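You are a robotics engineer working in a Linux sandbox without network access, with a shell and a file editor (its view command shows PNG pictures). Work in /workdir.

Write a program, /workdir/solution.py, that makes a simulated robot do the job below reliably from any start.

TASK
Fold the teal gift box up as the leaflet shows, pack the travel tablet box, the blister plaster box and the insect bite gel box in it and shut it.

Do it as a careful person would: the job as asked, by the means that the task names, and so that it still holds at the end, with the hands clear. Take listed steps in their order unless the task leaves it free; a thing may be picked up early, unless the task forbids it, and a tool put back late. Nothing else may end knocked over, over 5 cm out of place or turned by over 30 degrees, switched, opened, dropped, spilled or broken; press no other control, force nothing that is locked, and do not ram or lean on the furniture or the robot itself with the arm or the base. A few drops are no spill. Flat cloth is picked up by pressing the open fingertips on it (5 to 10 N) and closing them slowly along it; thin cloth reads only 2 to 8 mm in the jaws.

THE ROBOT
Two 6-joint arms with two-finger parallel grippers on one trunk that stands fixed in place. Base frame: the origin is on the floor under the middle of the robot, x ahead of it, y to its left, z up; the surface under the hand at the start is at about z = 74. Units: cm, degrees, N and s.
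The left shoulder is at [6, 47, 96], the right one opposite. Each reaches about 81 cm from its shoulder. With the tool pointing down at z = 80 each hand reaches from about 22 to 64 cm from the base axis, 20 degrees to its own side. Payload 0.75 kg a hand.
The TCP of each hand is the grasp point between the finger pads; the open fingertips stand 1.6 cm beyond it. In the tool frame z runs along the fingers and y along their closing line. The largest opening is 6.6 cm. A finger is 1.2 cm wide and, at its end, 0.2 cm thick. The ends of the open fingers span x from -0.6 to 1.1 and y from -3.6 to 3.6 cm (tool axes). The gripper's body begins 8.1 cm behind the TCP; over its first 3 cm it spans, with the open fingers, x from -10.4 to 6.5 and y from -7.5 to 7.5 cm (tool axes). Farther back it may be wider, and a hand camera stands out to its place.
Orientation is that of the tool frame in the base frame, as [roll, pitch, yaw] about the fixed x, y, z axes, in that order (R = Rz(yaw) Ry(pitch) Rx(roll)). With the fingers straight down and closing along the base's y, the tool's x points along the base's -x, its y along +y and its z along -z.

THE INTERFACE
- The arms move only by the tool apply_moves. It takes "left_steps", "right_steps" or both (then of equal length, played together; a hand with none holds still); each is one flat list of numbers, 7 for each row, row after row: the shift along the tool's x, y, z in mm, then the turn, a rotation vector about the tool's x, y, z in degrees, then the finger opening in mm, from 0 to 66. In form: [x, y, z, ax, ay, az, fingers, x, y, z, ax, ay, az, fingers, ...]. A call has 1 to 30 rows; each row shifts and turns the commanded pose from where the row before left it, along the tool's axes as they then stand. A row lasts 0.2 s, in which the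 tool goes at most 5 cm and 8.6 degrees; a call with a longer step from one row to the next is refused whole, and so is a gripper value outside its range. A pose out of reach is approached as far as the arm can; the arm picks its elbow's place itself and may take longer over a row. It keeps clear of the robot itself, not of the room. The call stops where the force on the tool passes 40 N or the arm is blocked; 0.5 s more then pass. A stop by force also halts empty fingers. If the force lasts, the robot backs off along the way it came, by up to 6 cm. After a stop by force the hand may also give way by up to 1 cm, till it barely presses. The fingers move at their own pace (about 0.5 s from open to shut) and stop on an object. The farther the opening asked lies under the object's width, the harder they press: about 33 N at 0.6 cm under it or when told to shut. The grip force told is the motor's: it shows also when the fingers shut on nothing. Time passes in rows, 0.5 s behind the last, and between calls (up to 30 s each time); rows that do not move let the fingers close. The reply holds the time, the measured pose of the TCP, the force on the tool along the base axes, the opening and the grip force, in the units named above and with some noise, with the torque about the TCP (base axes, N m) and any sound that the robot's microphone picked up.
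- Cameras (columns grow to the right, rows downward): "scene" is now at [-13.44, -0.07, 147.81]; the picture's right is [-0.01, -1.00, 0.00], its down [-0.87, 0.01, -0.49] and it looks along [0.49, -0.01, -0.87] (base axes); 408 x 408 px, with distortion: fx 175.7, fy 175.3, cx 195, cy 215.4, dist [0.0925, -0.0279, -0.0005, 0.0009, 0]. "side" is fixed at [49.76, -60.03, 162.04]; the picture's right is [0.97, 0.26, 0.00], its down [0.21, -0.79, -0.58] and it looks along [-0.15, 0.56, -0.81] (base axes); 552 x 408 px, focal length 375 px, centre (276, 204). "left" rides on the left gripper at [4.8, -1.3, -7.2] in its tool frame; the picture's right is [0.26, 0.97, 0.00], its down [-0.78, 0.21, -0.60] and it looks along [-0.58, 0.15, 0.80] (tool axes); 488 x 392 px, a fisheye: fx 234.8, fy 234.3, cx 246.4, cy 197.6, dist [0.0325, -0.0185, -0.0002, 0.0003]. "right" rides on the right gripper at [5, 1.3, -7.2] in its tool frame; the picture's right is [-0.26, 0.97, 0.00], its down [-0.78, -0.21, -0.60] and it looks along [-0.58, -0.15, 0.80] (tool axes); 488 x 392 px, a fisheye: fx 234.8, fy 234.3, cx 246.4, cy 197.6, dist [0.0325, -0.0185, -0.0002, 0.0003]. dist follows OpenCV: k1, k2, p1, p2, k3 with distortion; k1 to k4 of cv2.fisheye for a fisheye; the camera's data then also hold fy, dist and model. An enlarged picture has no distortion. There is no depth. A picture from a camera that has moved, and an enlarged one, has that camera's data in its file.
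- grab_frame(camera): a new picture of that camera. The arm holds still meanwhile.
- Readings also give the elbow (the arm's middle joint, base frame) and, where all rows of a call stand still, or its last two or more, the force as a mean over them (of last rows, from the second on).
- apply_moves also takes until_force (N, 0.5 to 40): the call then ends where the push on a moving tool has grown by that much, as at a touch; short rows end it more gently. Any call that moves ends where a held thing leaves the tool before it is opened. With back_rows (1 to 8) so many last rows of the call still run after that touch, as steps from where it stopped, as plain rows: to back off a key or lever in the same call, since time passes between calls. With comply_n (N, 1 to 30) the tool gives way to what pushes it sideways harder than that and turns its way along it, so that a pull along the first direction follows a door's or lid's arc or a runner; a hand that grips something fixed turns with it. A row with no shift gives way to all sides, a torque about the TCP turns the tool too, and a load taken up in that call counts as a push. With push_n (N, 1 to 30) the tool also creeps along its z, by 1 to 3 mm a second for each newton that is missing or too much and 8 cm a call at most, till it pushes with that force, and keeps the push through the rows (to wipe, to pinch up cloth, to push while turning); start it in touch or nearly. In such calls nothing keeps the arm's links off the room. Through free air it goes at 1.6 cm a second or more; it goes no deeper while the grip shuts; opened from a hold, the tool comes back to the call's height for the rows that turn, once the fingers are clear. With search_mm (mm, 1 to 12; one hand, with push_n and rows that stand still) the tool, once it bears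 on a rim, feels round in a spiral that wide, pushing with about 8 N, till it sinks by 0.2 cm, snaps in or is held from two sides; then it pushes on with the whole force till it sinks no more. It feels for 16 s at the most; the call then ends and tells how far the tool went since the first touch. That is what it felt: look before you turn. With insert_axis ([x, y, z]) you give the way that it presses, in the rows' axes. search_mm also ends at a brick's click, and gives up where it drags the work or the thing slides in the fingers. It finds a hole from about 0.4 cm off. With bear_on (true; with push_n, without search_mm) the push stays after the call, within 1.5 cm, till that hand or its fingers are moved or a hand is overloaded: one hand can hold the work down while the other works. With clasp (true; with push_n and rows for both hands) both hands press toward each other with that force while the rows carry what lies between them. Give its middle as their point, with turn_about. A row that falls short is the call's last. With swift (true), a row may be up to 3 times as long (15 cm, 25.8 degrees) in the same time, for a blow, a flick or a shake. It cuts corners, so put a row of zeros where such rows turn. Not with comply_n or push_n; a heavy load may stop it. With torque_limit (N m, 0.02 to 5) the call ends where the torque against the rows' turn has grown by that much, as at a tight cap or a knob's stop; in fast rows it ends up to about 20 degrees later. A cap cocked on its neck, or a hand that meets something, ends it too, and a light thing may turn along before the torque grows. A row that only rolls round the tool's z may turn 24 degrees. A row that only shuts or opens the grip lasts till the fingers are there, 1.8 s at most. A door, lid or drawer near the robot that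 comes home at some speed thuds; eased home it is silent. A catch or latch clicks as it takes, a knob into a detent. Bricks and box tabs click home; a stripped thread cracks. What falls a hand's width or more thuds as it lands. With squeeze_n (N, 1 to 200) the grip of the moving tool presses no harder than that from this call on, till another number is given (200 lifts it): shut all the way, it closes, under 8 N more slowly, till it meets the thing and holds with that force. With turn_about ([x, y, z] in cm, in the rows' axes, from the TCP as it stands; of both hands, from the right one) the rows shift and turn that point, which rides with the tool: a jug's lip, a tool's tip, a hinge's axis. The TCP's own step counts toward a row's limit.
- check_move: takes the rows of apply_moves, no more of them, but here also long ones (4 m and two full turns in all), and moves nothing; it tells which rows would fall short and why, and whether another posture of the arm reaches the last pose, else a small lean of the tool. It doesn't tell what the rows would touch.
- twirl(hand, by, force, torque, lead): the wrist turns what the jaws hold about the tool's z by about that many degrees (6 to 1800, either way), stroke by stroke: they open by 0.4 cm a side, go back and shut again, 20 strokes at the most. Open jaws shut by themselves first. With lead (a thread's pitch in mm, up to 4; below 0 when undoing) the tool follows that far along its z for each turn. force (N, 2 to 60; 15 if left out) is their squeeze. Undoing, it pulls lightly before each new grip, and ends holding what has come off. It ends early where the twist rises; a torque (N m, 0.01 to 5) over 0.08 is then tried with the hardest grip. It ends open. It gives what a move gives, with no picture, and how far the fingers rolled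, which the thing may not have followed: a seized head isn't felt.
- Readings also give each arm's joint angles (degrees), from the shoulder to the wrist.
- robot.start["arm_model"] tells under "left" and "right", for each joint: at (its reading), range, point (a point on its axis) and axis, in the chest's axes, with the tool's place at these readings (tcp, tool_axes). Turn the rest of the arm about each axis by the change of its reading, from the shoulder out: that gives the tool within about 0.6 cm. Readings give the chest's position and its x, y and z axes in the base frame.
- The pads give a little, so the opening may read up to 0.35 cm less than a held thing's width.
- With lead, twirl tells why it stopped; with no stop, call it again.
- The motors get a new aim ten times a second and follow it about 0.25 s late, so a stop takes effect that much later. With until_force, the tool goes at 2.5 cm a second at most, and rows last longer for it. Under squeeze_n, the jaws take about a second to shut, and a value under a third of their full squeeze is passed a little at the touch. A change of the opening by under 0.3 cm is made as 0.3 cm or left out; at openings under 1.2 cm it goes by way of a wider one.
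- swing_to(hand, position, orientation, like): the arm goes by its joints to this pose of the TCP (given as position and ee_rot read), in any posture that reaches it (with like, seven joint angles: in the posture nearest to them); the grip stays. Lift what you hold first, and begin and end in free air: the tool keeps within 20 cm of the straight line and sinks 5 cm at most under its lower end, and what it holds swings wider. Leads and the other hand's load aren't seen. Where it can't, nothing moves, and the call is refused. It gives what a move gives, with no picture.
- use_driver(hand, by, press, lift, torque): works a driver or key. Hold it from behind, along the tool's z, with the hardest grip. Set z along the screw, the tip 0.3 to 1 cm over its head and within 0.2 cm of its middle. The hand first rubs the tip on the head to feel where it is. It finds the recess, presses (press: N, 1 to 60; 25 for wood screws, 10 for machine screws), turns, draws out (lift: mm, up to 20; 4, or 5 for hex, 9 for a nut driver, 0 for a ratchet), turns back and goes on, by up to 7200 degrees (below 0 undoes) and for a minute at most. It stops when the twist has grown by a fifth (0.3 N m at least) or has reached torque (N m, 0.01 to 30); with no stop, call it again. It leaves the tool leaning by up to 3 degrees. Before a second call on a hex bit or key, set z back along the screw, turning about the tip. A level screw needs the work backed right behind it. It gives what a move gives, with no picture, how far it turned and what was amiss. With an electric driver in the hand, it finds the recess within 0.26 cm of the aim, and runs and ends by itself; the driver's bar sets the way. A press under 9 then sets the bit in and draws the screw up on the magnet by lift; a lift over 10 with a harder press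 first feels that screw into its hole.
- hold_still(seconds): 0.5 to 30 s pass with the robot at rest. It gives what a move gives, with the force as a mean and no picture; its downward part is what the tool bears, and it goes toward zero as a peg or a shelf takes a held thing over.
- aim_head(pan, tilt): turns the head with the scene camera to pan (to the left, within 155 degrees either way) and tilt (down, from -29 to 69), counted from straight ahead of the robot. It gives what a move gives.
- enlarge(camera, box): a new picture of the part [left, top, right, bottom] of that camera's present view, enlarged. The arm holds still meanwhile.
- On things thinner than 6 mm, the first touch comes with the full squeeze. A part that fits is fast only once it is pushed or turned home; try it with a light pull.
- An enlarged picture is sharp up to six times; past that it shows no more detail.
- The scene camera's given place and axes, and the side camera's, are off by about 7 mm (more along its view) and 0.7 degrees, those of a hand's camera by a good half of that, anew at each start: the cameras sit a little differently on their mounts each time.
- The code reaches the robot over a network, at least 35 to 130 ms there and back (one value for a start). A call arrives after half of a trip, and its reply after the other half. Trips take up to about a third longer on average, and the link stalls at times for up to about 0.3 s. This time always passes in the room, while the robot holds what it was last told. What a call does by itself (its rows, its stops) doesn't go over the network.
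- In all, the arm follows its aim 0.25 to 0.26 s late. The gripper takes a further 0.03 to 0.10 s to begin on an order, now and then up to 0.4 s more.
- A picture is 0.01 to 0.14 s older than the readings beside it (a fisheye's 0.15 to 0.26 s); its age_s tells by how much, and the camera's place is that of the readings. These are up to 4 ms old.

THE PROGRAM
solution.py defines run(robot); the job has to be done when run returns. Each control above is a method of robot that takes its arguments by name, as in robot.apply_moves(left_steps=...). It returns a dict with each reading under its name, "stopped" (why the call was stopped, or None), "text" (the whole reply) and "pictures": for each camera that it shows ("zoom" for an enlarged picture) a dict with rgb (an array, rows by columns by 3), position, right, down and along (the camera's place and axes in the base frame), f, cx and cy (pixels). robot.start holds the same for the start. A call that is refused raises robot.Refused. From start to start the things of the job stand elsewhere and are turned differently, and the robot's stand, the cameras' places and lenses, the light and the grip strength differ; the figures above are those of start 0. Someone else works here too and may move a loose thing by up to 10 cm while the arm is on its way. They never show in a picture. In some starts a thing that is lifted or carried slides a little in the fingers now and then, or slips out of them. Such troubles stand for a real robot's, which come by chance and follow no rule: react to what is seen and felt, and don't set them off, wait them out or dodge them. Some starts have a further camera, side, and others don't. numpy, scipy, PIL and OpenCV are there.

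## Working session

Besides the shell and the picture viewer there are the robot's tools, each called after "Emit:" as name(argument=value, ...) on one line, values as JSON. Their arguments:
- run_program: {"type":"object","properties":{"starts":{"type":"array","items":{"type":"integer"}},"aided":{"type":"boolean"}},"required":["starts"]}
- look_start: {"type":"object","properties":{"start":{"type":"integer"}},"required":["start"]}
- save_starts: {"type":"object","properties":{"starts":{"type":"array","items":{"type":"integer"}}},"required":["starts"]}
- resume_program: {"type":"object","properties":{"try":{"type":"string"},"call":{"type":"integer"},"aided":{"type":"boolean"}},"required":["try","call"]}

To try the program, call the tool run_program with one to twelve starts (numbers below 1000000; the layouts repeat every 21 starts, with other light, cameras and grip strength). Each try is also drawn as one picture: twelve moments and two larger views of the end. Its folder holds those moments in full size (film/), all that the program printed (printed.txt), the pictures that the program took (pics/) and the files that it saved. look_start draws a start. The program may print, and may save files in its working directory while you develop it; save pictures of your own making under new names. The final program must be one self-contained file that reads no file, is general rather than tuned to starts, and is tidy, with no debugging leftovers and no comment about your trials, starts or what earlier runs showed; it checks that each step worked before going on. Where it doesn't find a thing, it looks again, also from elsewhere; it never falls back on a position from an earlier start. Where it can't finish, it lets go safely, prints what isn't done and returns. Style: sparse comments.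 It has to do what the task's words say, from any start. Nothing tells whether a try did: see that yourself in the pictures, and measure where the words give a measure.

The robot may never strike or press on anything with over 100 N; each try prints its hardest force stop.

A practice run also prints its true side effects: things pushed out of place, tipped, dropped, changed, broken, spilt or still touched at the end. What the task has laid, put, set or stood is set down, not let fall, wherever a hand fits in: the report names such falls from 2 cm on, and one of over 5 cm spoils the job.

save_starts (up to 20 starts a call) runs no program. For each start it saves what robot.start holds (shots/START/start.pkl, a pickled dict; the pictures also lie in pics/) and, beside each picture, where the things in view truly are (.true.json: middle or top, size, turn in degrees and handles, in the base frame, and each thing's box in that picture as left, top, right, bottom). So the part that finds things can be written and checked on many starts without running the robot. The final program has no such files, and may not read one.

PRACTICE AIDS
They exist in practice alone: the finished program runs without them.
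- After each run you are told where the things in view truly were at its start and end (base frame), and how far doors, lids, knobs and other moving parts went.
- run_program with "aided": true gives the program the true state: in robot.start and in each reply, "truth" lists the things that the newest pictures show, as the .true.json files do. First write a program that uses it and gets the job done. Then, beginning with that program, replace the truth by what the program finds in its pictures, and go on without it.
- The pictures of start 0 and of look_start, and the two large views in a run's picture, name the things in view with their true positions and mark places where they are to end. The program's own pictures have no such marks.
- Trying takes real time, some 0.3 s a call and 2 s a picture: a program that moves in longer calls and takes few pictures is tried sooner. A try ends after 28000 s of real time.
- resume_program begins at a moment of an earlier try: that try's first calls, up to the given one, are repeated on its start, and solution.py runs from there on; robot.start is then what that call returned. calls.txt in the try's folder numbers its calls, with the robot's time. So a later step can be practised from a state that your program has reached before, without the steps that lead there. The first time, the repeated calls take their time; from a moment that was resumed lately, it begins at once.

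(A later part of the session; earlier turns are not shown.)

```bash
cd /workdir; cat dev/a_base.py dev/b_arm.py
```

```text
"""Folds the teal gift box, packs the three cartons and shuts it.  Units: cm, degrees, N."""
import re

import cv2
import numpy as np
from scipy.ndimage import map_coordinates
from scipy.optimize import least_squares, minimize
from scipy.spatial.transform import Rotation

TABLE = 74.0
CARD = 0.3
X, Y, Z = np.eye(3)


class Failed(Exception):
    pass


class Stopped(Failed):
    pass


def vec(*values):
    return np.array(values, float)


def unit(v):
    v = np.asarray(v, float)
    return v / np.linalg.norm(v, axis=-1, keepdims=True)


def sin(a):
    return np.sin(np.radians(a))


def cos(a):
    return np.cos(np.radians(a))


def atan2(y, x):
    return np.degrees(np.arctan2(y, x))


def wrap(a):
    return (a + 180) % 360 - 180


def rot(v):
    return cv2.Rodrigues(np.radians(np.asarray(v, float)))[0]


def rotvec(R):
    return Rotation.from_matrix(R).as_rotvec(degrees=True)


def tool_frame(z, x):
    z = unit(z)
    x = unit(x - z * (z @ x))
    return np.column_stack([x, np.cross(z, x), z])


def polar(radius, angle):
    return vec(radius * cos(angle), radius * sin(angle))
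# ---------------------------------------------------------------- arms

JOINTS = [0, 1, 3, 4, 5, 6]
LOW = vec(-170, -100, 5, -170, -100, -170)
HIGH = vec(170, 69.5, 175, 170, 122, 170)
TIP = vec(0.55, 0, 1.6)
SAG = vec(0.2, 0.183, 0.18, 0.7, 0.4, 0.7)
FRICTION = vec(0.13, 0.5, 0.5, 0.22, 0.24, 0.2)
LOAD_FRICTION = vec(0, 0.09, 0, 0, 0, 0)
MOST_FORCE = 33


class Chain:
    """Kinematics of one arm; err holds joint zeros (6), shoulder shift (3), tilt (2) and link lengths (3)."""

    def __init__(self, shoulder, err=np.zeros(14)):
        self.sign = -np.sign(shoulder[1])
        self.zero = err[:6]
        self.origin = shoulder + err[6:9]
        self.base = rot([err[9], err[10], 0])
        self.upper = vec(5.955, 0, 30 + err[11])
        self.fore, self.hand = 30 + err[12], 19.97 + err[13]

    def links(self, q):
        q = q + self.zero
        R, p, axes, points = self.base, self.origin, [], []
        for angle, axis, step in zip(q, [Z * self.sign, Y, Y, Z * self.sign, Y, Z * self.sign],
                                     [0 * Z, self.upper, 0 * Z, self.fore * Z, 0 * Z, self.hand * Z]):
            axes.append(R @ axis)
            points.append(p)
            R = R @ rot(axis * angle)
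            p = p + R @ step
        return p, R, np.array(axes), np.array(points)

    def pose(self, q):
        return self.links(q)[:2]

    def joints(self, p, R, near=None):
        w = self.base.T @ (p - R[:, 2] * self.hand - self.origin)
        upper, reach = np.linalg.norm(self.upper), np.linalg.norm(w)
        c = (reach ** 2 - upper ** 2 - self.fore ** 2) / (2 * upper * self.fore)
        if abs(c) > 1:
            return None
        bend, offset = np.degrees(np.arccos(c)), atan2(self.upper[0], self.upper[2])
        waist = atan2(w[1], w[0])
        lift = atan2(np.hypot(w[0], w[1]), w[2]) - atan2(self.fore * sin(bend), upper + self.fore * c) - offset
        M = (self.base @ rot(Z * waist) @ rot(Y * (lift + bend + offset))).T @ R
        q = vec(waist * self.sign, lift, bend + offset, atan2(M[1, 2], M[0, 2]) * self.sign,
                atan2(np.hypot(M[0, 2], M[1, 2]), M[2, 2]), atan2(M[2, 1], -M[2, 0]) * self.sign) - self.zero
        if near is not None:
            q = near + wrap(q - near)
        return q

    def load(self, q, force=(0, 0, 0)):
        """Joint torques (N m) from the arm's weight and from pressing with that force."""
        p, R, axes, P = self.links(q)
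        masses = [(1, 0.79, P[1] + 0.68 * (P[2] - P[1])), (2, 0.73, P[2] + 0.62 * (P[4] - P[2])),
                  (4, 0.115, P[4] + 4.7 * R[:, 2]), (5, 0.6, p - 10 * R[:, 2] - 0.8 * R[:, 0])]
        torque = np.cross(axes, p + R @ TIP - P) @ np.asarray(force) * -0.01
        for link, mass, centre in masses:
            torque[:link + 1] += (np.cross(axes, centre - P)[:, 2] * -0.0981 * mass)[:link + 1]
        return torque

    def felt(self, q, torque):
        """The size of the force that the robot reckons from those motor torques."""
        p, _, axes, P = self.links(q)
        J = np.hstack([np.cross(axes, p - P) / 100, axes])
        return np.linalg.norm(np.linalg.solve(J.T @ J + 1e-4 * np.eye(6), J.T @ torque)[:3])


class Pose:
    """The point midway between the fingertips, the tool's axes, the opening and the force to press with."""

    def __init__(self, tip, R, width, force=(0, 0, 0)):
        self.tip, self.R, self.width, self.force = np.asarray(tip, float), R, width, np.asarray(force, float)

    def moved(self, shift=(0, 0, 0), width=None, force=None):
        return Pose(self.tip + shift, self.R, self.width if width is None else width,
                    self.force if force is None else force)

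    def blend(self, other, t):
        return Pose(self.tip + t * (other.tip - self.tip), self.R @ rot(t * rotvec(self.R.T @ other.R)),
                    self.width + t * (other.width - self.width), self.force + t * (other.force - self.force))


class Arm:
    """Turns true fingertip poses into commands that allow for the sag and friction of the joints."""

    def __init__(self, name, start):
        self.name = name
        self.shoulder = np.array(start['arm_model'][name]['point'][1]) + np.round(start['chest position'])
        self.nominal = self.true = Chain(self.shoulder)
        self.mount = np.zeros(6)
        self.trim = {1: np.zeros(6), -1: np.zeros(6)}
        self.read(start)
        self.command = self.q.copy()
        self.aim = self.pose()

    def read(self, reply):
        n = self.name
        self.reading = (np.array(reply[n + '_position']),
                        Rotation.from_euler('xyz', reply[n + '_ee_rot'], degrees=True).as_matrix())
        self.q = np.array(reply[n + '_joint angles'])[JOINTS]
        fine = self.nominal.joints(*self.reading, near=self.q)
        if fine is not None and np.abs(fine - self.q).max() < 0.3:
            self.q = np.clip(fine, self.q - 0.05, self.q + 0.05)
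        self.width, self.grip = reply[n + '_width'], reply[n + '_gripper_force']
        self.force = np.array(reply[n + '_contact_force'])

    def pose(self):
        p, R = self.true.pose(self.q)
        return Pose(p + R @ TIP, R, self.width)

    def solve(self, pose, near=None):
        return self.true.joints(pose.tip - pose.R @ TIP, pose.R, near)

    def reaches(self, pose, margin=0.0):
        q = self.solve(pose)
        return q is not None and bool(np.all(q > LOW + margin) and np.all(q < HIGH - margin) and q[4] > 8)

    def commands(self, poses):
        """Joint commands for a run of poses, and the way in which each joint last moves."""
        at, out, way = self.q, [], np.zeros(6)
        for pose in poses:
            q = self.solve(pose, at)
            if q is None or np.any(q < LOW - 3) or np.any(q > HIGH + 3):
                raise Failed('a pose is out of reach of the %s arm' % self.name)
            torque = self.nominal.load(q, pose.force)
            way = np.where(np.abs(q - at) > 0.02, np.sign(q - at), way)
            band = FRICTION + LOAD_FRICTION * np.abs(torque)
            trim = np.where(way > 0, self.trim[1], np.where(way < 0, self.trim[-1], (self.trim[1] + self.trim[-1]) / 2))
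            weight = self.nominal.load(q)
            effort = weight - torque + way * band / SAG
            effort *= min(1, MOST_FORCE / max(self.nominal.felt(q, effort), 1))
            out.append(np.clip(q + SAG * (effort - weight) + trim, LOW - 4, HIGH + vec(4, 0.4, 2, 4, 3, 4)))
            at = np.where(np.abs(q - at) > 0.02, q, at)
        return out, way, q

    def row(self, before, after, width):
        (p, R), (p1, R1) = self.nominal.pose(before), self.nominal.pose(after)
        return vec(*(10 * R.T @ (p1 - p)), *rotvec(R.T @ R1), 10 * np.clip(width, 0, 6.6))

    def learn(self, way, wanted, before):
        for sign in (1, -1):
            moved = (way == sign) & (sign * (self.q - before) > 0.15)
            self.trim[sign] = np.clip(self.trim[sign] + 0.5 * moved * (wanted - self.q), -0.7, 0.7)


class Rig:
    """Both arms and the cameras."""

    def __init__(self, robot):
        self.robot = robot
        self.arms = {n: Arm(n, robot.start) for n in ('left', 'right')}
        self.last = robot.start
        self.heard = ''
        self.cameras = list(robot.start['pictures'])

    def take(self, reply):
        self.last = reply
        self.heard += ''.join(re.findall(r'heard: .*', reply['text']))
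        for arm in self.arms.values():
            if arm.name + '_position' in reply:
                arm.read(reply)
        return reply

    def swing(self, arm, pose):
        q = arm.solve(pose)
        q = q - SAG * arm.nominal.load(q)
        p, R = arm.nominal.pose(q)
        angles = Rotation.from_matrix(R).as_euler('xyz', degrees=True)
        self.take(self.robot.swing_to(hand=arm.name, position=p.tolist(), orientation=angles.tolist(),
                                      like=np.insert(q, 2, 0).tolist()))
        arm.command, arm.aim = q, pose.moved(width=arm.aim.width)

    def move(self, paths, step=2.0, learn=False, **options):
        """Plays lists of poses (one list an arm, all of one length), at most `step` cm a row."""
        runs = {arm: [] for arm in paths}
        at = {arm: arm.aim for arm in paths}
        for goals in zip(*paths.values()):
            goals = dict(zip(paths, goals))
            size = max(max(np.linalg.norm(g.tip - at[a].tip), np.linalg.norm(rotvec(at[a].R.T @ g.R)) / 2.5,
                           np.linalg.norm(g.force - at[a].force) / 10)
                       for a, g in goals.items())
            count = max(1, int(np.ceil(size / step)))
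            for arm, goal in goals.items():
                runs[arm] += [at[arm].blend(goal, (i + 1) / count) for i in range(count)]
            at = goals
        if step > 0.6:
            for arm, run in runs.items():
                end, prior = run[-1], ([arm.aim] + run)[-2]
                run[-1:] = [prior.blend(end, t) for t in (0.7, 0.93, 1)]
        plans = {arm: arm.commands(run) for arm, run in runs.items()}
        before = {arm: arm.q for arm in paths}
        self.play({arm: [(q, p.width) for q, p in zip(plans[arm][0], runs[arm])] for arm in paths}, options)
        for arm, (_, way, wanted) in plans.items():
            arm.aim = at[arm]
            if learn:
                arm.learn(way, wanted, before[arm])

    def play(self, queue, options):
        """Sends joint commands as rows, halving those that are too long."""
        while any(queue.values()):
            rows, i = {arm: [] for arm in queue}, 0
            while i < min(30, len(next(iter(queue.values())))):
                last = {arm: todo[i - 1][0] if i else arm.command for arm, todo in queue.items()}
                row = {arm: arm.row(last[arm], *todo[i]) for arm, todo in queue.items()}
                if any(np.linalg.norm(r[:3]) > 48 or np.linalg.norm(r[3:6]) > 8.3 for r in row.values()):
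                    for arm, todo in queue.items():
                        todo.insert(i, ((last[arm] + todo[i][0]) / 2, todo[i][1]))
                    continue
                for arm in queue:
                    rows[arm] += row[arm].tolist()
                i += 1
            stopped = self.take(self.robot.apply_moves(**{a.name + '_steps': r for a, r in rows.items()},
                                                       **options))['stopped']
            if stopped:
                self.recover(queue, stopped, i)
                continue
            for arm, todo in queue.items():
                arm.command = todo[i - 1][0]
                del todo[:i]

    def recover(self, queue, reason, sent):
        """A stop relaxes both arms: the idle one presses again, and a slip in the jaws does not end the move."""
        idle = {a: [(a.command, a.aim.width)] * 2 for a in self.arms.values() if a not in queue and a.aim.force.any()}
        for arm in self.arms.values():
            arm.command = arm.q - SAG * arm.nominal.load(arm.q) + (arm.trim[1] + arm.trim[-1]) / 2
        self.play(idle, {})
        row = re.search(r'row (\d+)', reason)
        for todo in queue.values():
            del todo[:min(int(row[1]) - 1 if row else sent, len(todo) - 1)]
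        if 'left the tool' not in reason:
            for arm, todo in queue.items():
                arm.aim = arm.pose().moved(width=todo[0][1])
            raise Stopped(reason)

    def travel(self, *goals):
        """Goes by the joints through free air to (arm, pose) goals."""
        paths = {}
        for arm, goal in goals:
            start, end = arm.solve(arm.aim, arm.q), arm.solve(goal)
            if end is None:
                raise Failed('a pose is out of reach of the %s arm' % arm.name)
            paths[arm] = []
            for t in np.linspace(0, 1, 7)[1:-1]:
                p, R = arm.true.pose((arm.q if start is None else start) * (1 - t) + end * t)
                pose = arm.aim.blend(goal, t)
                bent = Pose(p + R @ TIP, R, pose.width)
                bent = bent.moved(Z * max(0, pose.tip[2] - bent.tip[2]))
                paths[arm].append(bent if arm.reaches(bent) else Pose(p + R @ TIP, R, pose.width))
            paths[arm].append(goal)
        self.move(paths, 2.8, learn=True)

    def go(self, arm, *poses, step=2.0, learn=False, **options):
        self.move({arm: list(poses)}, step, learn, **options)

    def settle(self, *arms, tolerance=0.12):
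        """Corrects what is left between aim and reading; for hands in free air."""
        for _ in range(3):
            off = [a for a in arms if np.linalg.norm(a.pose().tip - a.aim.tip) > tolerance]
            if not off:
                break
            self.move({a: [a.aim] * 2 for a in off}, 0.5, learn=True)

    def look(self, camera):
        return self.take(self.robot.grab_frame(camera=camera))['pictures'][camera]

    def enlarge(self, camera, box):
        return self.take(self.robot.enlarge(camera=camera, box=[int(x) for x in box]))['pictures']['zoom']
```

```bash
cd /workdir; cat dev/c_box.py dev/d_fold.py
```

```text
# ---------------------------------------------------------------- the things

def both_halves(half):
    return half + [(-u, v) for u, v in half[::-1]]


def blank_panels():
    """For each panel of the flat blank: its parent, the way out from its crease, its outline and its uncut sides."""
    panels = {
        'base': (None, None, both_halves([(8.65, -7.65), (8.65, 7.65)]), (0, 1, 2)),
        'front': ('base', (0, -1), both_halves([(8.65, -7.65), (8.65, -12.45)]), (1,)),
        'top': ('front', (0, -1), both_halves([(8.5, -12.45), (8.5, -13.15)]), (1,)),
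        'inner': ('top', (0, -1), both_halves([(8.35, -13.15), (8.15, -17.63), (6.65, -17.63), (6.5, -17.87),
                                               (3.2, -17.87), (3.05, -17.63)]), ()),
        'back': ('base', (0, 1), both_halves([(8.65, 7.65), (8.65, 12.45)]), (1,)),
        'lid': ('back', (0, 1), both_halves([(8.2, 12.45), (8.2, 26.77)]), (0, 1, 2)),
        'flap': ('lid', (0, 1), both_halves([(7.85, 26.77), (6.6, 30.7)]), ())}
    for s in (-1, 1):
        for name, parent, out, outline, uncut in (
                (('side', s), 'base', (s, 0), [(8.65, -7.3), (13.45, -7.3), (13.45, 7.3), (8.65, 7.3)], (0, 2)),
                (('ear', s, -1), ('side', s), (0, -1),
                 [(8.9, -7.3), (8.9, -13.15), (12.2, -13.15), (13.22, -11.2), (13.22, -7.3)], ()),
                (('ear', s, 1), ('side', s), (0, 1), [(8.9, 7.3), (8.9, 12.7), (12.25, 12.7), (13.3, 10.8), (13.3, 7.3)], ()),
                (('wing', s), 'lid', (s, 0),
                 [(8.2, 12.9), (9.7, 13.55), (11.0, 15.1), (12.3, 17.4), (12.3, 24.4), (8.2, 26.0)], ())):
            panels[name] = (parent, out, [(s * u, v) for u, v in outline], uncut)
    return panels


PANELS = blank_panels()
HINGES = list(PANELS)[1:] + ['tilt']


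class Box:
    """The base's frame: u toward the robot, v toward the lid, so mirrored when the lid lies to the left."""

    def __init__(self, centre, yaw, angles=None):
        self.c, self.yaw = vec(centre[0], centre[1], TABLE), yaw
        self.angles = dict.fromkeys(HINGES, 0.0) | (angles or {})
        self.flip = 1 if cos(yaw) < 0 else -1
        self.A = rot(Z * yaw) @ np.diag([self.flip, 1, 1])

    def at(self, *p):
        return self.c + self.A @ vec(*p)

    def dir(self, *p):
        return self.A @ vec(*p)

    def placed(self, centre, yaw):
        return Box(centre, yaw, self.angles)

    def bent(self, angles):
        return Box(self.c, self.yaw, self.angles | angles)

    def frames(self):
        """For each panel, the map from the flat blank's middle plane to the room."""
        tip = rot(-X * self.angles['tilt'])
        out = {'base': (self.A @ tip, self.at(*(vec(0, 7.65, CARD / 2) - tip @ vec(0, 7.65, 0))))}
        for name, (parent, way, outline, _) in list(PANELS.items())[1:]:
            turn, pivot = rot(vec(way[1], -way[0], 0) * self.angles[name]), vec(*outline[0], 0)
            R, p = out[parent]
            out[name] = R @ turn, p + R @ (pivot - turn @ pivot)
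        return out


class Carton:
    def __init__(self, name, size, hue):
        self.name, self.size, self.hue = name, vec(*size), hue
        self.c = self.axis = None

    def corners(self, centre=None, axis=None):
        if centre is None:
            centre, axis = self.c, self.axis
        return np.array([centre + a * axis * self.size[0] / 2 + b * np.cross(Z, axis) * self.size[1] / 2
                         for a, b in ((1, 1), (1, -1), (-1, -1), (-1, 1))])
# ---------------------------------------------------------------- moves on the card

class Crease:
    """Tool poses in the plane across a crease: points are (outward, up), a positive tilt leans over the box."""

    def __init__(self, box, origin, out, along, lean, camera):
        self.origin, self.out, self.along = box.at(*origin, 0), box.dir(*out, 0), box.dir(*along, 0)
        self.lean, self.camera = lean, camera

    def pose(self, point, tilt, width, finger, force=(0, 0)):
        """Puts the outer fingertip (1), the inner one (-1) or their middle (0) at that point."""
        across = self.out * cos(tilt) + Z * sin(tilt)
        down = self.out * sin(tilt) - Z * cos(tilt)
        R = tool_frame(down * cos(self.lean) - self.along * sin(self.lean), self.along * self.camera)
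        tip = (self.origin + self.out * point[0] + Z * point[1] - finger * across * (width / 2 + 0.07)
               - down * 0.49 * abs(sin(self.lean)))
        return Pose(tip, R, width, self.out * force[0] + Z * force[1])

    def tip(self, pose, finger):
        """Where a fingertip is in that pose."""
        across = pose.R[:, 1] * np.sign(pose.R[:, 1] @ self.out)
        point = pose.tip + finger * across * (pose.width / 2 + 0.07) - self.origin
        return vec(point @ self.out, point[2] - 0.49 * abs(sin(self.lean)))

    def span(self, inner, outer, force):
        """Puts both fingertips at given points."""
        gap = np.asarray(outer) - inner
        return self.pose(inner, atan2(gap[1], gap[0]), np.linalg.norm(gap) - 0.14, -1, force)


def on_wall(wall, roll, radius):
    """A point on the inner wall's back, seen from the front crease."""
    return (polar(4.8, wall) + polar(0.7, wall + np.clip(roll - 22, 0, 90)) + polar(radius, wall + roll)
            + polar(0.2, wall + roll - 90) + [0, 0.15])


def leaning(arm, tip, tilt, width=0.0):
    radial = unit((tip - arm.shoulder) * [1, 1, 0])
    return Pose(tip + Z * 0.49 * sin(tilt), tool_frame(radial * sin(tilt) - Z * cos(tilt), -radial), width)


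def track(arm, points):
    """The most upright poses in which the arm reaches all those points with ease, or None."""
    for tilt in range(5, 46, 5):
        poses = [leaning(arm, point, tilt) for point in points]
        if all(arm.reaches(pose, 6) for pose in poses):
            return poses


class Folder:
    """The moves that work the card."""

    def clear(self, *arms, height=11):
        self.rig.move({a: [a.aim.moved(force=0 * Z),
                           a.aim.moved(Z * max(0, TABLE + height - a.aim.tip[2]), force=0 * Z)] for a in arms})

    def park(self, *arms, shift=0):
        arms = [a for a in arms if a.aim is not a.park or np.any(shift)]
        if arms:
            self.clear(*arms)
            self.rig.travel(*[(a, a.park.moved(shift) if np.any(shift) else a.park) for a in arms])

    def hover(self, arm, pose, height):
        self.clear(arm, height=height)
        self.rig.travel((arm, within_reach(arm, pose.moved(Z * max(0, TABLE + height - pose.tip[2]), force=0 * Z), 2)))

    def approach(self, arm, pose, height=11, above=1.2):
        self.hover(arm, pose, height)
        if not self.held():
            self.confirm()
        self.rig.go(arm, pose.moved(Z * above, force=0 * Z), learn=True)
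        self.rig.settle(arm)

    def held(self):
        return any(a.aim.force.any() for a in self.rig.arms.values())

    def rub(self, tracks, press):
        """Presses shut fingertips on something and slides it along."""
        rig = self.rig
        rig.move({a: [t[0].moved(Z)] for a, t in tracks.items()}, learn=True)
        rig.move({a: [t[0], t[0].moved(force=-press * Z)] for a, t in tracks.items()}, 0.4)
        rig.move({a: [p.moved(force=press * (0.45 * unit(p.tip - q.tip + 1e-6) - Z)) for q, p in zip(t, t[1:])]
                  for a, t in tracks.items()}, 0.8)
        rig.move({a: [a.pose().moved(force=-4 * Z), a.pose().moved(Z)] for a in tracks}, 0.5)

    def drag(self, goal):
        """Slides the flat blank, with both hands where it has to turn."""
        start = self.box
        stages = [start.placed(start.c + 1.1 * t * (goal.c - start.c), start.yaw + 1.3 * t * wrap(goal.yaw - start.yaw))
                  for t in np.linspace(0, 1, 6)]

        def first(arm, spots):
            ways = ([box.at(u, v, CARD) for box in stages] for u, v in spots)
            return next(filter(None, (track(arm, w) for w in ways if min(p[0] for p in w) > self.table.edge + 2.5)), None)

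        tracks = {self.front: first(self.front, [(u, v) for v in (-10, -5) for u in (0, 5, -5)]),
                  self.back: first(self.back, [(u, v) for v in (19, 23, 15) for u in (0, 5, -5)])}
        if not all(tracks.values()):
            stages = [start.placed(box.c + t * X * 2, start.yaw) for t, box in zip(np.linspace(0, 1, 6), stages)]
            arm = min(tracks, key=lambda a: np.linalg.norm(a.shoulder - start.c))
            tracks = {arm: first(arm, [(u, v) for v in (3, -3) for u in (0, -5)])}
            if not tracks[arm]:
                raise Failed('the blank is out of reach')
        self.rig.travel(*[(a, t[0].moved(5 * Z)) for a, t in tracks.items()])
        self.confirm(1.0)
        self.rub(tracks, 14)
        self.box = stages[4]

    def holding(self, arm, v, lean):
        side = 1 if arm is self.back else -1
        R = tool_frame(self.box.dir(0, -side * sin(lean), -cos(lean)), self.box.dir(1, 0, 0))
        return Pose(self.box.at(0, v, CARD + 0.1), R, 0)

    def hold(self, arm, v, lean):
        pose = self.holding(arm, v, lean)
        self.approach(arm, pose)
        self.rig.go(arm, pose, pose.moved(force=-27 * Z), step=0.6)

    def hold_lid(self, arm):
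        """Walks the holding hand from the base over to the lid."""
        pose = self.holding(arm, 13.5, 44)
        self.rig.go(arm, arm.aim.moved(force=0 * Z), self.holding(arm, 5, 28).moved(1.5 * Z), pose.moved(2 * Z), step=1.0)
        self.note('over', arm)
        self.rig.go(arm, pose, pose.moved(force=-27 * Z), step=0.6)

    def slide(self, arm, centre):
        """Moves the box along with the hand that holds it."""
        shift = centre - self.box.c
        force = -12 * Z + 4 * unit(shift)
        self.rig.go(arm, arm.aim.moved(force=force), arm.aim.moved(shift, force=force),
                    arm.aim.moved(shift, force=-25 * Z), step=0.8)
        self.box = self.box.placed(centre, self.box.yaw)

    def swivel(self, arm, v, turn):
        """Turns the box about the hand that holds it."""
        pivot, spot = self.holder.pose().tip * [1, 1, 0], self.box.at(0, v, CARD)
        poses = track(arm, [pivot + rot(Z * (turn + np.sign(turn)) * t) @ (spot - pivot) for t in np.linspace(0, 1, 4)])
        if poses:
            self.hover(arm, poses[0], 9)
            firm = self.holder.aim
            self.rig.go(self.holder, firm.moved(force=-9 * Z), step=0.6)
            self.rub({arm: poses}, 16)
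            self.rig.go(self.holder, firm, step=0.6)
            self.park(arm)

    def side_crease(self, side, u, v, lean):
        return Crease(self.box, (u * side, v), (side, 0), (0, 1), lean, -1)

    def front_crease(self, v=-7.65, lean=4):
        return Crease(self.box, (0, v), (0, -1), (1, 0), lean, 1)

    def back_crease(self, v=7.65, lean=0):
        return Crease(self.box, (0, v), (0, 1), (1, 0), lean, 1)

    def prise(self, arm, crease, length, top):
        """Bends a flat panel up a little: one tip presses inside the crease, the other squeezes the edge and lifts it."""
        rig = self.rig
        down = crease.pose((length + 0.5, 0), -3, min(6.55, length + 2.4), 1)
        self.approach(arm, down)
        rig.go(arm, down, down.moved(force=-6 * Z), step=0.4)
        level = crease.tip(arm.pose(), -1)[1] - 0.1

        def spanning(inner, outer, pinch):
            pose = crease.span((inner, level), outer + vec(0, level - 0.2), (-8, -16) if pinch else (-4, -16))
            return pose.moved(width=pose.width - pinch)

        inner, outer = (crease.tip(arm.pose(), finger)[0] for finger in (-1, 1))
        for gap in (0, 0.4, 0.4, 0.4, 0.4):
            rig.go(arm, *[spanning(inner, (outer - gap, 0), 0)] * 2, step=0.6, squeeze_n=15)
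            self.note('close', arm, crease)
            before, (inner, outer) = outer, (crease.tip(arm.pose(), finger)[0] for finger in (-1, 1))
            if gap and (arm.grip > 5 or before - outer < 0.12):
                break
        rig.go(arm, *[spanning(inner + a / 200, polar(length, a) + [outer - length, 0], 0.9)
                      for a in (0, 0, 4, top / 3, top * 2 / 3, top)], step=1.6, squeeze_n=15)
        self.note('prised', arm, crease)
        loose = arm.aim = arm.pose().moved(width=arm.width + 0.4, force=-12 * Z)
        rig.go(arm, loose, loose.moved(0.3 * Z, force=0 * Z), loose.moved(Z + 0.5 * crease.out, force=0 * Z),
               step=0.9, squeeze_n=200)

    def feel(self, arm, way, force, reach):
        """Creeps that way until the hand bears on something; returns how far it went."""
        start, gone = arm.aim, 0
        for _ in range(6):
            self.rig.go(arm, *[start.moved(way * (gone + 0.12), force=way * force)] * 2, step=0.5)
            before, gone = gone, (arm.pose().tip - start.tip) @ way
            self.note('feel %.2f' % gone)
            if gone - before < 0.12 or gone > reach:
                break
        return gone

    def push(self, arm, crease, length, rest, top, width):
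        """Swings a panel that stands a little up over to that angle with the outer finger."""
        rig, grip, rest = self.rig, length * 0.76, min(rest, 100)
        under = np.clip(length * sin(rest) - 0.2, 0.3, 1.1)

        def arc(angle, force, off=0.0):
            if angle < 75:
                point = polar(length, angle) - polar(np.interp(angle, [rest, 75], [under, length - grip]), 75)
            else:
                point = polar(grip, angle) + polar(0.15, angle - 90)
            return crease.pose(point + [off + 0.07, 0.05], np.interp(angle, [90, 150], [-8, -3]), width, 1,
                               polar(force, max(angle, 50) + 90))

        self.approach(arm, arc(rest, 0, 1.3), above=1.5)
        rig.go(arm, arc(rest, 0, 1.3), arc(rest, 0, 0.3), step=0.5, learn=True)
        off = np.clip(0.3 - self.feel(arm, -crease.out, 6, 0.8), -0.5, 0.4)
        angles = np.linspace(rest, min(top, 135), 19)[1:]
        rig.go(arm, *[arc(a, np.interp(a, [30, 60, 135], [7, 6, 9]), off * min(1, 2 - a / 75)) for a in angles], step=0.6)
        self.note('pushed', arm, crease)
        for force in (11, 15, 19, 23, 25, 25, 25):
            tip = crease.tip(arm.pose(), 1)
            angle = atan2(tip[1] - 0.35, tip[0]) % 360
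            if top <= 135 or angle > top:
                break
            aim = crease.pose(tip + polar(0.25, angle + 100), -3, width, 1, polar(force, max(angle + 105, 255)))
            rig.go(arm, aim, aim, step=0.5)
            self.note('bear %.0f' % angle, arm, crease)
        rig.go(arm, *[arc(a, 0).moved(Z * (top - a) / 30) for a in np.linspace(min(top, 160) - 5, 65, 5)], step=1.2)

    def sweep_ear(self, arm, side, end, top=182):
        """Sweeps an ear round with one fingertip, low down so as not to tip the side over."""
        box = self.box
        wall, start = min(box.angles['side', side], 90), min(box.angles['ear', side, end], 60) - 22
        R = tool_frame(box.dir(0, -end * sin(22), -cos(22)), box.dir(0, -end, 0))

        def arc(angle, lift=0.0):
            height = np.interp(angle, [60, 135], [1.5, 3.3])
            gap = np.interp(angle, [-40, 0, 45, 90, 135, 170], [0.5, 0.15, 0.45, 0.6, 0.85, 0.85])
            width = np.interp(angle, [-50, 0], [5.2, 3.0])
            along, inward = polar(4.0, angle) + polar(gap, angle - 90)
            u = 8.65 + (height + (angle > 100)) * cos(wall) - inward - width / 2 - 0.07
            return Pose(box.at(side * u, end * (7.3 + along), height + 0.2 + lift), R, width)

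        self.approach(arm, arc(start), above=0.3)
        self.rig.go(arm, *[arc(a) for a in np.linspace(start, top, 15)], step=0.8)
        self.note('ear', arm)
        self.rig.go(arm, *[arc(a, (top - a) / 40) for a in np.linspace(top, 95, 4)], step=1.2)

    def nudge(self, arm, side):
        """Sets a side upright again."""
        crease = Crease(self.box, (8.65 * side, -3), (side, 0), (0, 1), -25, 1)
        beside = crease.pose((2.4, 3.6), 8, 4.5, 1)
        self.approach(arm, beside, above=0.3)
        self.rig.go(arm, beside, crease.pose((-0.1, 3.6), 8, 4.5, 1, (-3, 0)), step=0.5)
        self.note('nudge', arm, crease)
        self.rig.go(arm, crease.pose((1.0, 3.6), 8, 4.5, 1), step=0.3)

    def roll_front(self, arm):
        """Raises the front wall, curls the inner wall over and squeezes it home; tells whether the tabs clicked."""
        rig, crease, angles = self.rig, self.front_crease(), self.box.angles
        wall, roll = max(angles['front'], 0), angles['top'] + angles['inner']

        def under(wall, roll, depth, force):
            point = on_wall(wall, roll, 4.5) - polar(depth, 78) - [0.15, 0]
            return crease.pose(np.maximum(point, [-9, 0.1]), -38, 0, -1, polar(force, 150))

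        def behind(wall, roll, radius, width, force):
            return crease.pose(on_wall(wall, roll, radius), -38, width, -1, polar(force, wall + roll + 65))

        def astride(roll, lift=0.0):
            return crease.span(on_wall(91, roll, np.interp(roll, [100, 150], [2.4, 3.8])) + [0, lift],
                               (0.15, np.interp(roll, [100, 120, 150], [3.4, 2.7, 1.85])), (-3, -7))

        def outside(wall, off, tilt):
            return crease.pose(polar(4.8, wall) - polar(1.3, max(wall, 75)) + [0.2 + off, 0], tilt, 6.6, 1, (-4, 0))

        def pinch(tilt, force):
            return crease.pose((0.15, 1.75), tilt, np.interp(tilt, [-8, 2], [1, 2]) if force < 5 else 1, 1, (0, -force))

        if roll > 70:
            self.approach(arm, outside(wall, 1, -8))
            rig.go(arm, outside(wall, 1, -8), *[outside(a, 0, -8) for a in np.linspace(wall, 91, 5)],
                   outside(91, 0, -25), astride(min(roll, 120), 0.8), step=0.6)
        else:
            start = under(wall, roll, 0.9, 0)
            self.approach(arm, start.moved(1.2 * crease.out), above=0.6)
            rig.go(arm, start.moved(1.2 * crease.out), start.moved(0.3 * crease.out), step=0.5, learn=True)
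            self.feel(arm, -crease.out, 5, 0.6)
            rig.go(arm, *[under(max(a, wall), b, depth, 3) for a, b, depth in ((5, 22, 0.8), (15, 33, 1.0), (28, 45, 1.4))
                          if a + b > wall + roll], behind(max(50, wall), 38, 2.8, 3, 3), step=0.6)
            self.note('edge', arm)
            rig.go(arm, behind(70, 32, 2.0, 6.2, 3), behind(90, 28, 1.6, 6.2, 5), step=0.7)
            self.note('up', arm)
            rig.go(arm, behind(92, 50, 1.8, 6.2, 10), behind(92, 70, 2.05, 6.2, 12), behind(92, 90, 2.3, 5.6, 12), step=0.6)
        self.note('raised', arm)
        rig.go(arm, *[astride(a) for a in np.linspace(np.clip(roll, 105, 120), 150, 4)], step=0.4)
        self.note('tuck', arm, crease)
        rig.heard = ''
        for tilt, force in ((2, 2), (-3, 2), (-8, 2), (0, 10), (7, 20), (13, 22)):
            rig.go(arm, pinch(tilt, force).moved(width=0), step=0.4)
            self.note('seat', arm, crease)
            if tilt > 2 and 'click' in rig.heard:
                break
        rig.go(arm, arm.pose().moved(width=3.5), arm.pose().moved(width=3.5))
        return 'click' in rig.heard

    def swing_back(self, arm, top, end):
        """Takes the flap, draws the back wall up by it and lowers it again to where it will rest."""
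        rig = self.rig
        start = self.box.angles['back'] + 0.75 * self.box.angles['lid']
        flap = np.clip(self.box.angles['flap'], 20, 70)

        def pinch(slope, width, pull=0):
            tilt = min(max(flap, 42) - 90 + slope, 18)
            point = polar(19.12, slope) + polar(2.2, tilt + 90 if slope > start else slope + flap) + [0, 0.15]
            crease = self.back_crease(lean=np.interp(slope, [35, 88], [0, 30]))
            return crease.pose(point, tilt, width, 0, polar(pull, slope + 20))

        ready = pinch(start, 2.2 if flap < 35 else 4)
        self.approach(arm, ready.moved(-3 * ready.R[:, 2]), above=0.3)
        rig.go(arm, ready, *[pinch(start, 0)] * 3, step=0.5)
        self.note('pinched', arm)
        rig.go(arm, *[pinch(a, 0, 9) for a in np.linspace(start + 4, top, 10)], step=1.2)
        self.note('lifted', arm)
        rig.go(arm, *[pinch(a, 0, 3) for a in np.linspace(top, end, 7)], step=1.5)
        self.note('lowered', arm)

    def let_go(self, arm):
        loose = arm.aim.moved(width=2.2, force=0 * Z)
        self.rig.go(arm, loose, loose, loose.moved(-4 * loose.R[:, 2]))

    def lay_back(self, arm):
        """Presses the open lid down on the table."""
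        crease = self.back_crease()

        def on(wall, force):
            return crease.pose(polar(16, wall) + [0, CARD], -4, 0, 0, (0, -force))

        self.hover(arm, on(55, 0), 21)
        self.rig.go(arm, on(55, 0), *[on(a, 3) for a in (40, 28, 16, 6)], on(0, 16), step=1.0)

    def anchor(self, arm):
        pose = self.front_crease().pose((-0.35, 5.1), -44, 0, 1)
        self.approach(arm, pose)
        self.rig.go(arm, pose, pose.moved(force=-22 * Z), step=0.6)

    def on_lid(self, wall, force=0, off=0.0):
        """The pose of a shut hand against the lid's end."""
        point = polar(19.12, wall) + [off, 0.15] + polar(0.15, wall - 45) - polar(1.8, np.clip(wall, 78, 90))
        return self.back_crease().pose(np.maximum(point, [-99, 0.3]), -38, 0, -1, polar(force, 168))

    def over_back(self, lid, force=0, backing=0):
        """One fingertip on the lid, the other behind the back wall."""
        inner = vec(0, 4.95) + polar(4.6, 90 + lid) + polar(0.15, lid)
        outer = vec(np.interp(lid, [45, 58], [1.1, 0.15]), np.interp(lid, [45, 58], [4.8, 4.1]))
        if lid < 45:
            outer = inner + polar(np.interp(lid, [0, 45], [3, 5.6]), -38)
        return self.back_crease().span(inner, outer, polar(force, 180 + min(lid + 15, 90)) - [backing, 0])

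    def lower_lid(self):
        """Raises the back wall and brings the lid over until its wings are inside."""
        rig, arm = self.rig, self.back
        wall, lid = self.box.angles['back'], self.box.angles['lid']

        def behind(angle, off, force):
            return self.back_crease().pose(polar(4.2, angle) + polar(0.2, angle - 90) + [off, 0],
                                           max(angle - 134, -66), 5, 1, polar(force, angle + 90))

        if wall + lid < 86:
            self.hover(arm, self.on_lid(wall + lid - 4, 0, 4.5), 16)
            rig.go(arm, self.on_lid(wall + lid - 4, 0, 4.5), self.on_lid(wall + lid - 4, 0, 1.5))
            rig.go(arm, *[self.on_lid(a, 3) for a in np.linspace(wall + lid, 90, 7)], step=1.2)
            self.note('up', arm)
            rig.go(arm, self.over_back(0, 5), step=1.2)
            rig.go(arm, *[self.over_back(a, 5) for a in (20, 40, 50)], step=0.7)
        else:
            self.hover(arm, behind(wall, 5, 0), 11)
            rig.go(arm, behind(wall, 5, 0), behind(wall, 2, 0))
            rig.go(arm, *[behind(a, 0, 5) for a in np.linspace(wall, 90, 5)], step=0.6)
            self.note('behind', arm)
        rig.go(arm, self.over_back(58, 3, 2), step=0.7)
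        self.note('lowered', arm, self.back_crease())

    def tuck_flap(self):
        """Straddles the lid's end, bends the flap in and takes the lid down, while the other hand backs the box up."""
        rig, front, back = self.rig, self.front, self.back
        crease = self.front_crease(lean=15)

        def astride(slope, flap, force):
            corner = vec(-15.3 - miss, 4.95) + polar(14.32, slope)
            inner = corner - polar(2.5, slope) + polar(0.15, slope + 90)
            outer = corner + polar(2.9, slope - flap) + polar(0.2, slope - flap + 90)
            return crease.span(inner, outer, polar(force, slope - flap - 90) + polar(2, slope - 90))

        miss = 0
        first = astride(27, 36, 0)
        rig.go(front, front.aim.moved(force=0 * Z), front.aim.moved(4 * crease.out + Z, force=0 * Z),
               first.moved(7 * crease.out + 4 * Z), first.moved(-crease.out + 4 * Z))
        rig.go(front, first, step=0.6)
        self.note('first', front, crease)
        for slope, flap, force in ((26, 60, 2), (24, 80, 5), (22, 95, 7), (20, 103, 8), (18, 103, 8), (13.5, 103, 8)):
            rig.move({front: [astride(slope, flap, force)], back: [self.over_back(58, 0, 1 + 0.8 * force)]}, 0.4)
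            lag = (crease.tip(front.pose(), 1) - crease.tip(front.aim, 1))[0]
            lag += (self.back_crease().tip(back.pose(), 1) - self.back_crease().tip(back.aim, 1))[0]
            self.note(f'f{slope} {flap} {lag - miss:.2f}', front, crease)
            miss = np.clip(0.3 * miss + 0.7 * lag, -0.8, 0.8)

        def flat(height, force):
            return crease.pose((-3.4, height), -14, 5, -1, (0, -force))

        rig.move({front: [flat(7.7, 3)], back: [self.over_back(58, 0, 3)]}, 0.6)
        self.note('open', front, crease)
        rig.go(front, flat(5.1, 7), flat(5.1, 12), step=0.4)
        self.note('down', front, crease)
        rig.go(back, back.aim.moved(force=0 * Z), back.aim.moved(Z - crease.out, force=0 * Z), step=0.4)

    def press_rim(self):
        """Presses the lid's edge down flush with the front wall."""
        pose = self.front_crease().pose((-0.6, 5.05), 0, 1.8, 1)
        self.approach(self.front, pose, above=2.5)
        self.rig.go(self.front, pose, pose.moved(force=-26 * Z), step=0.4)
        self.note('rim', self.front, self.front_crease())
```

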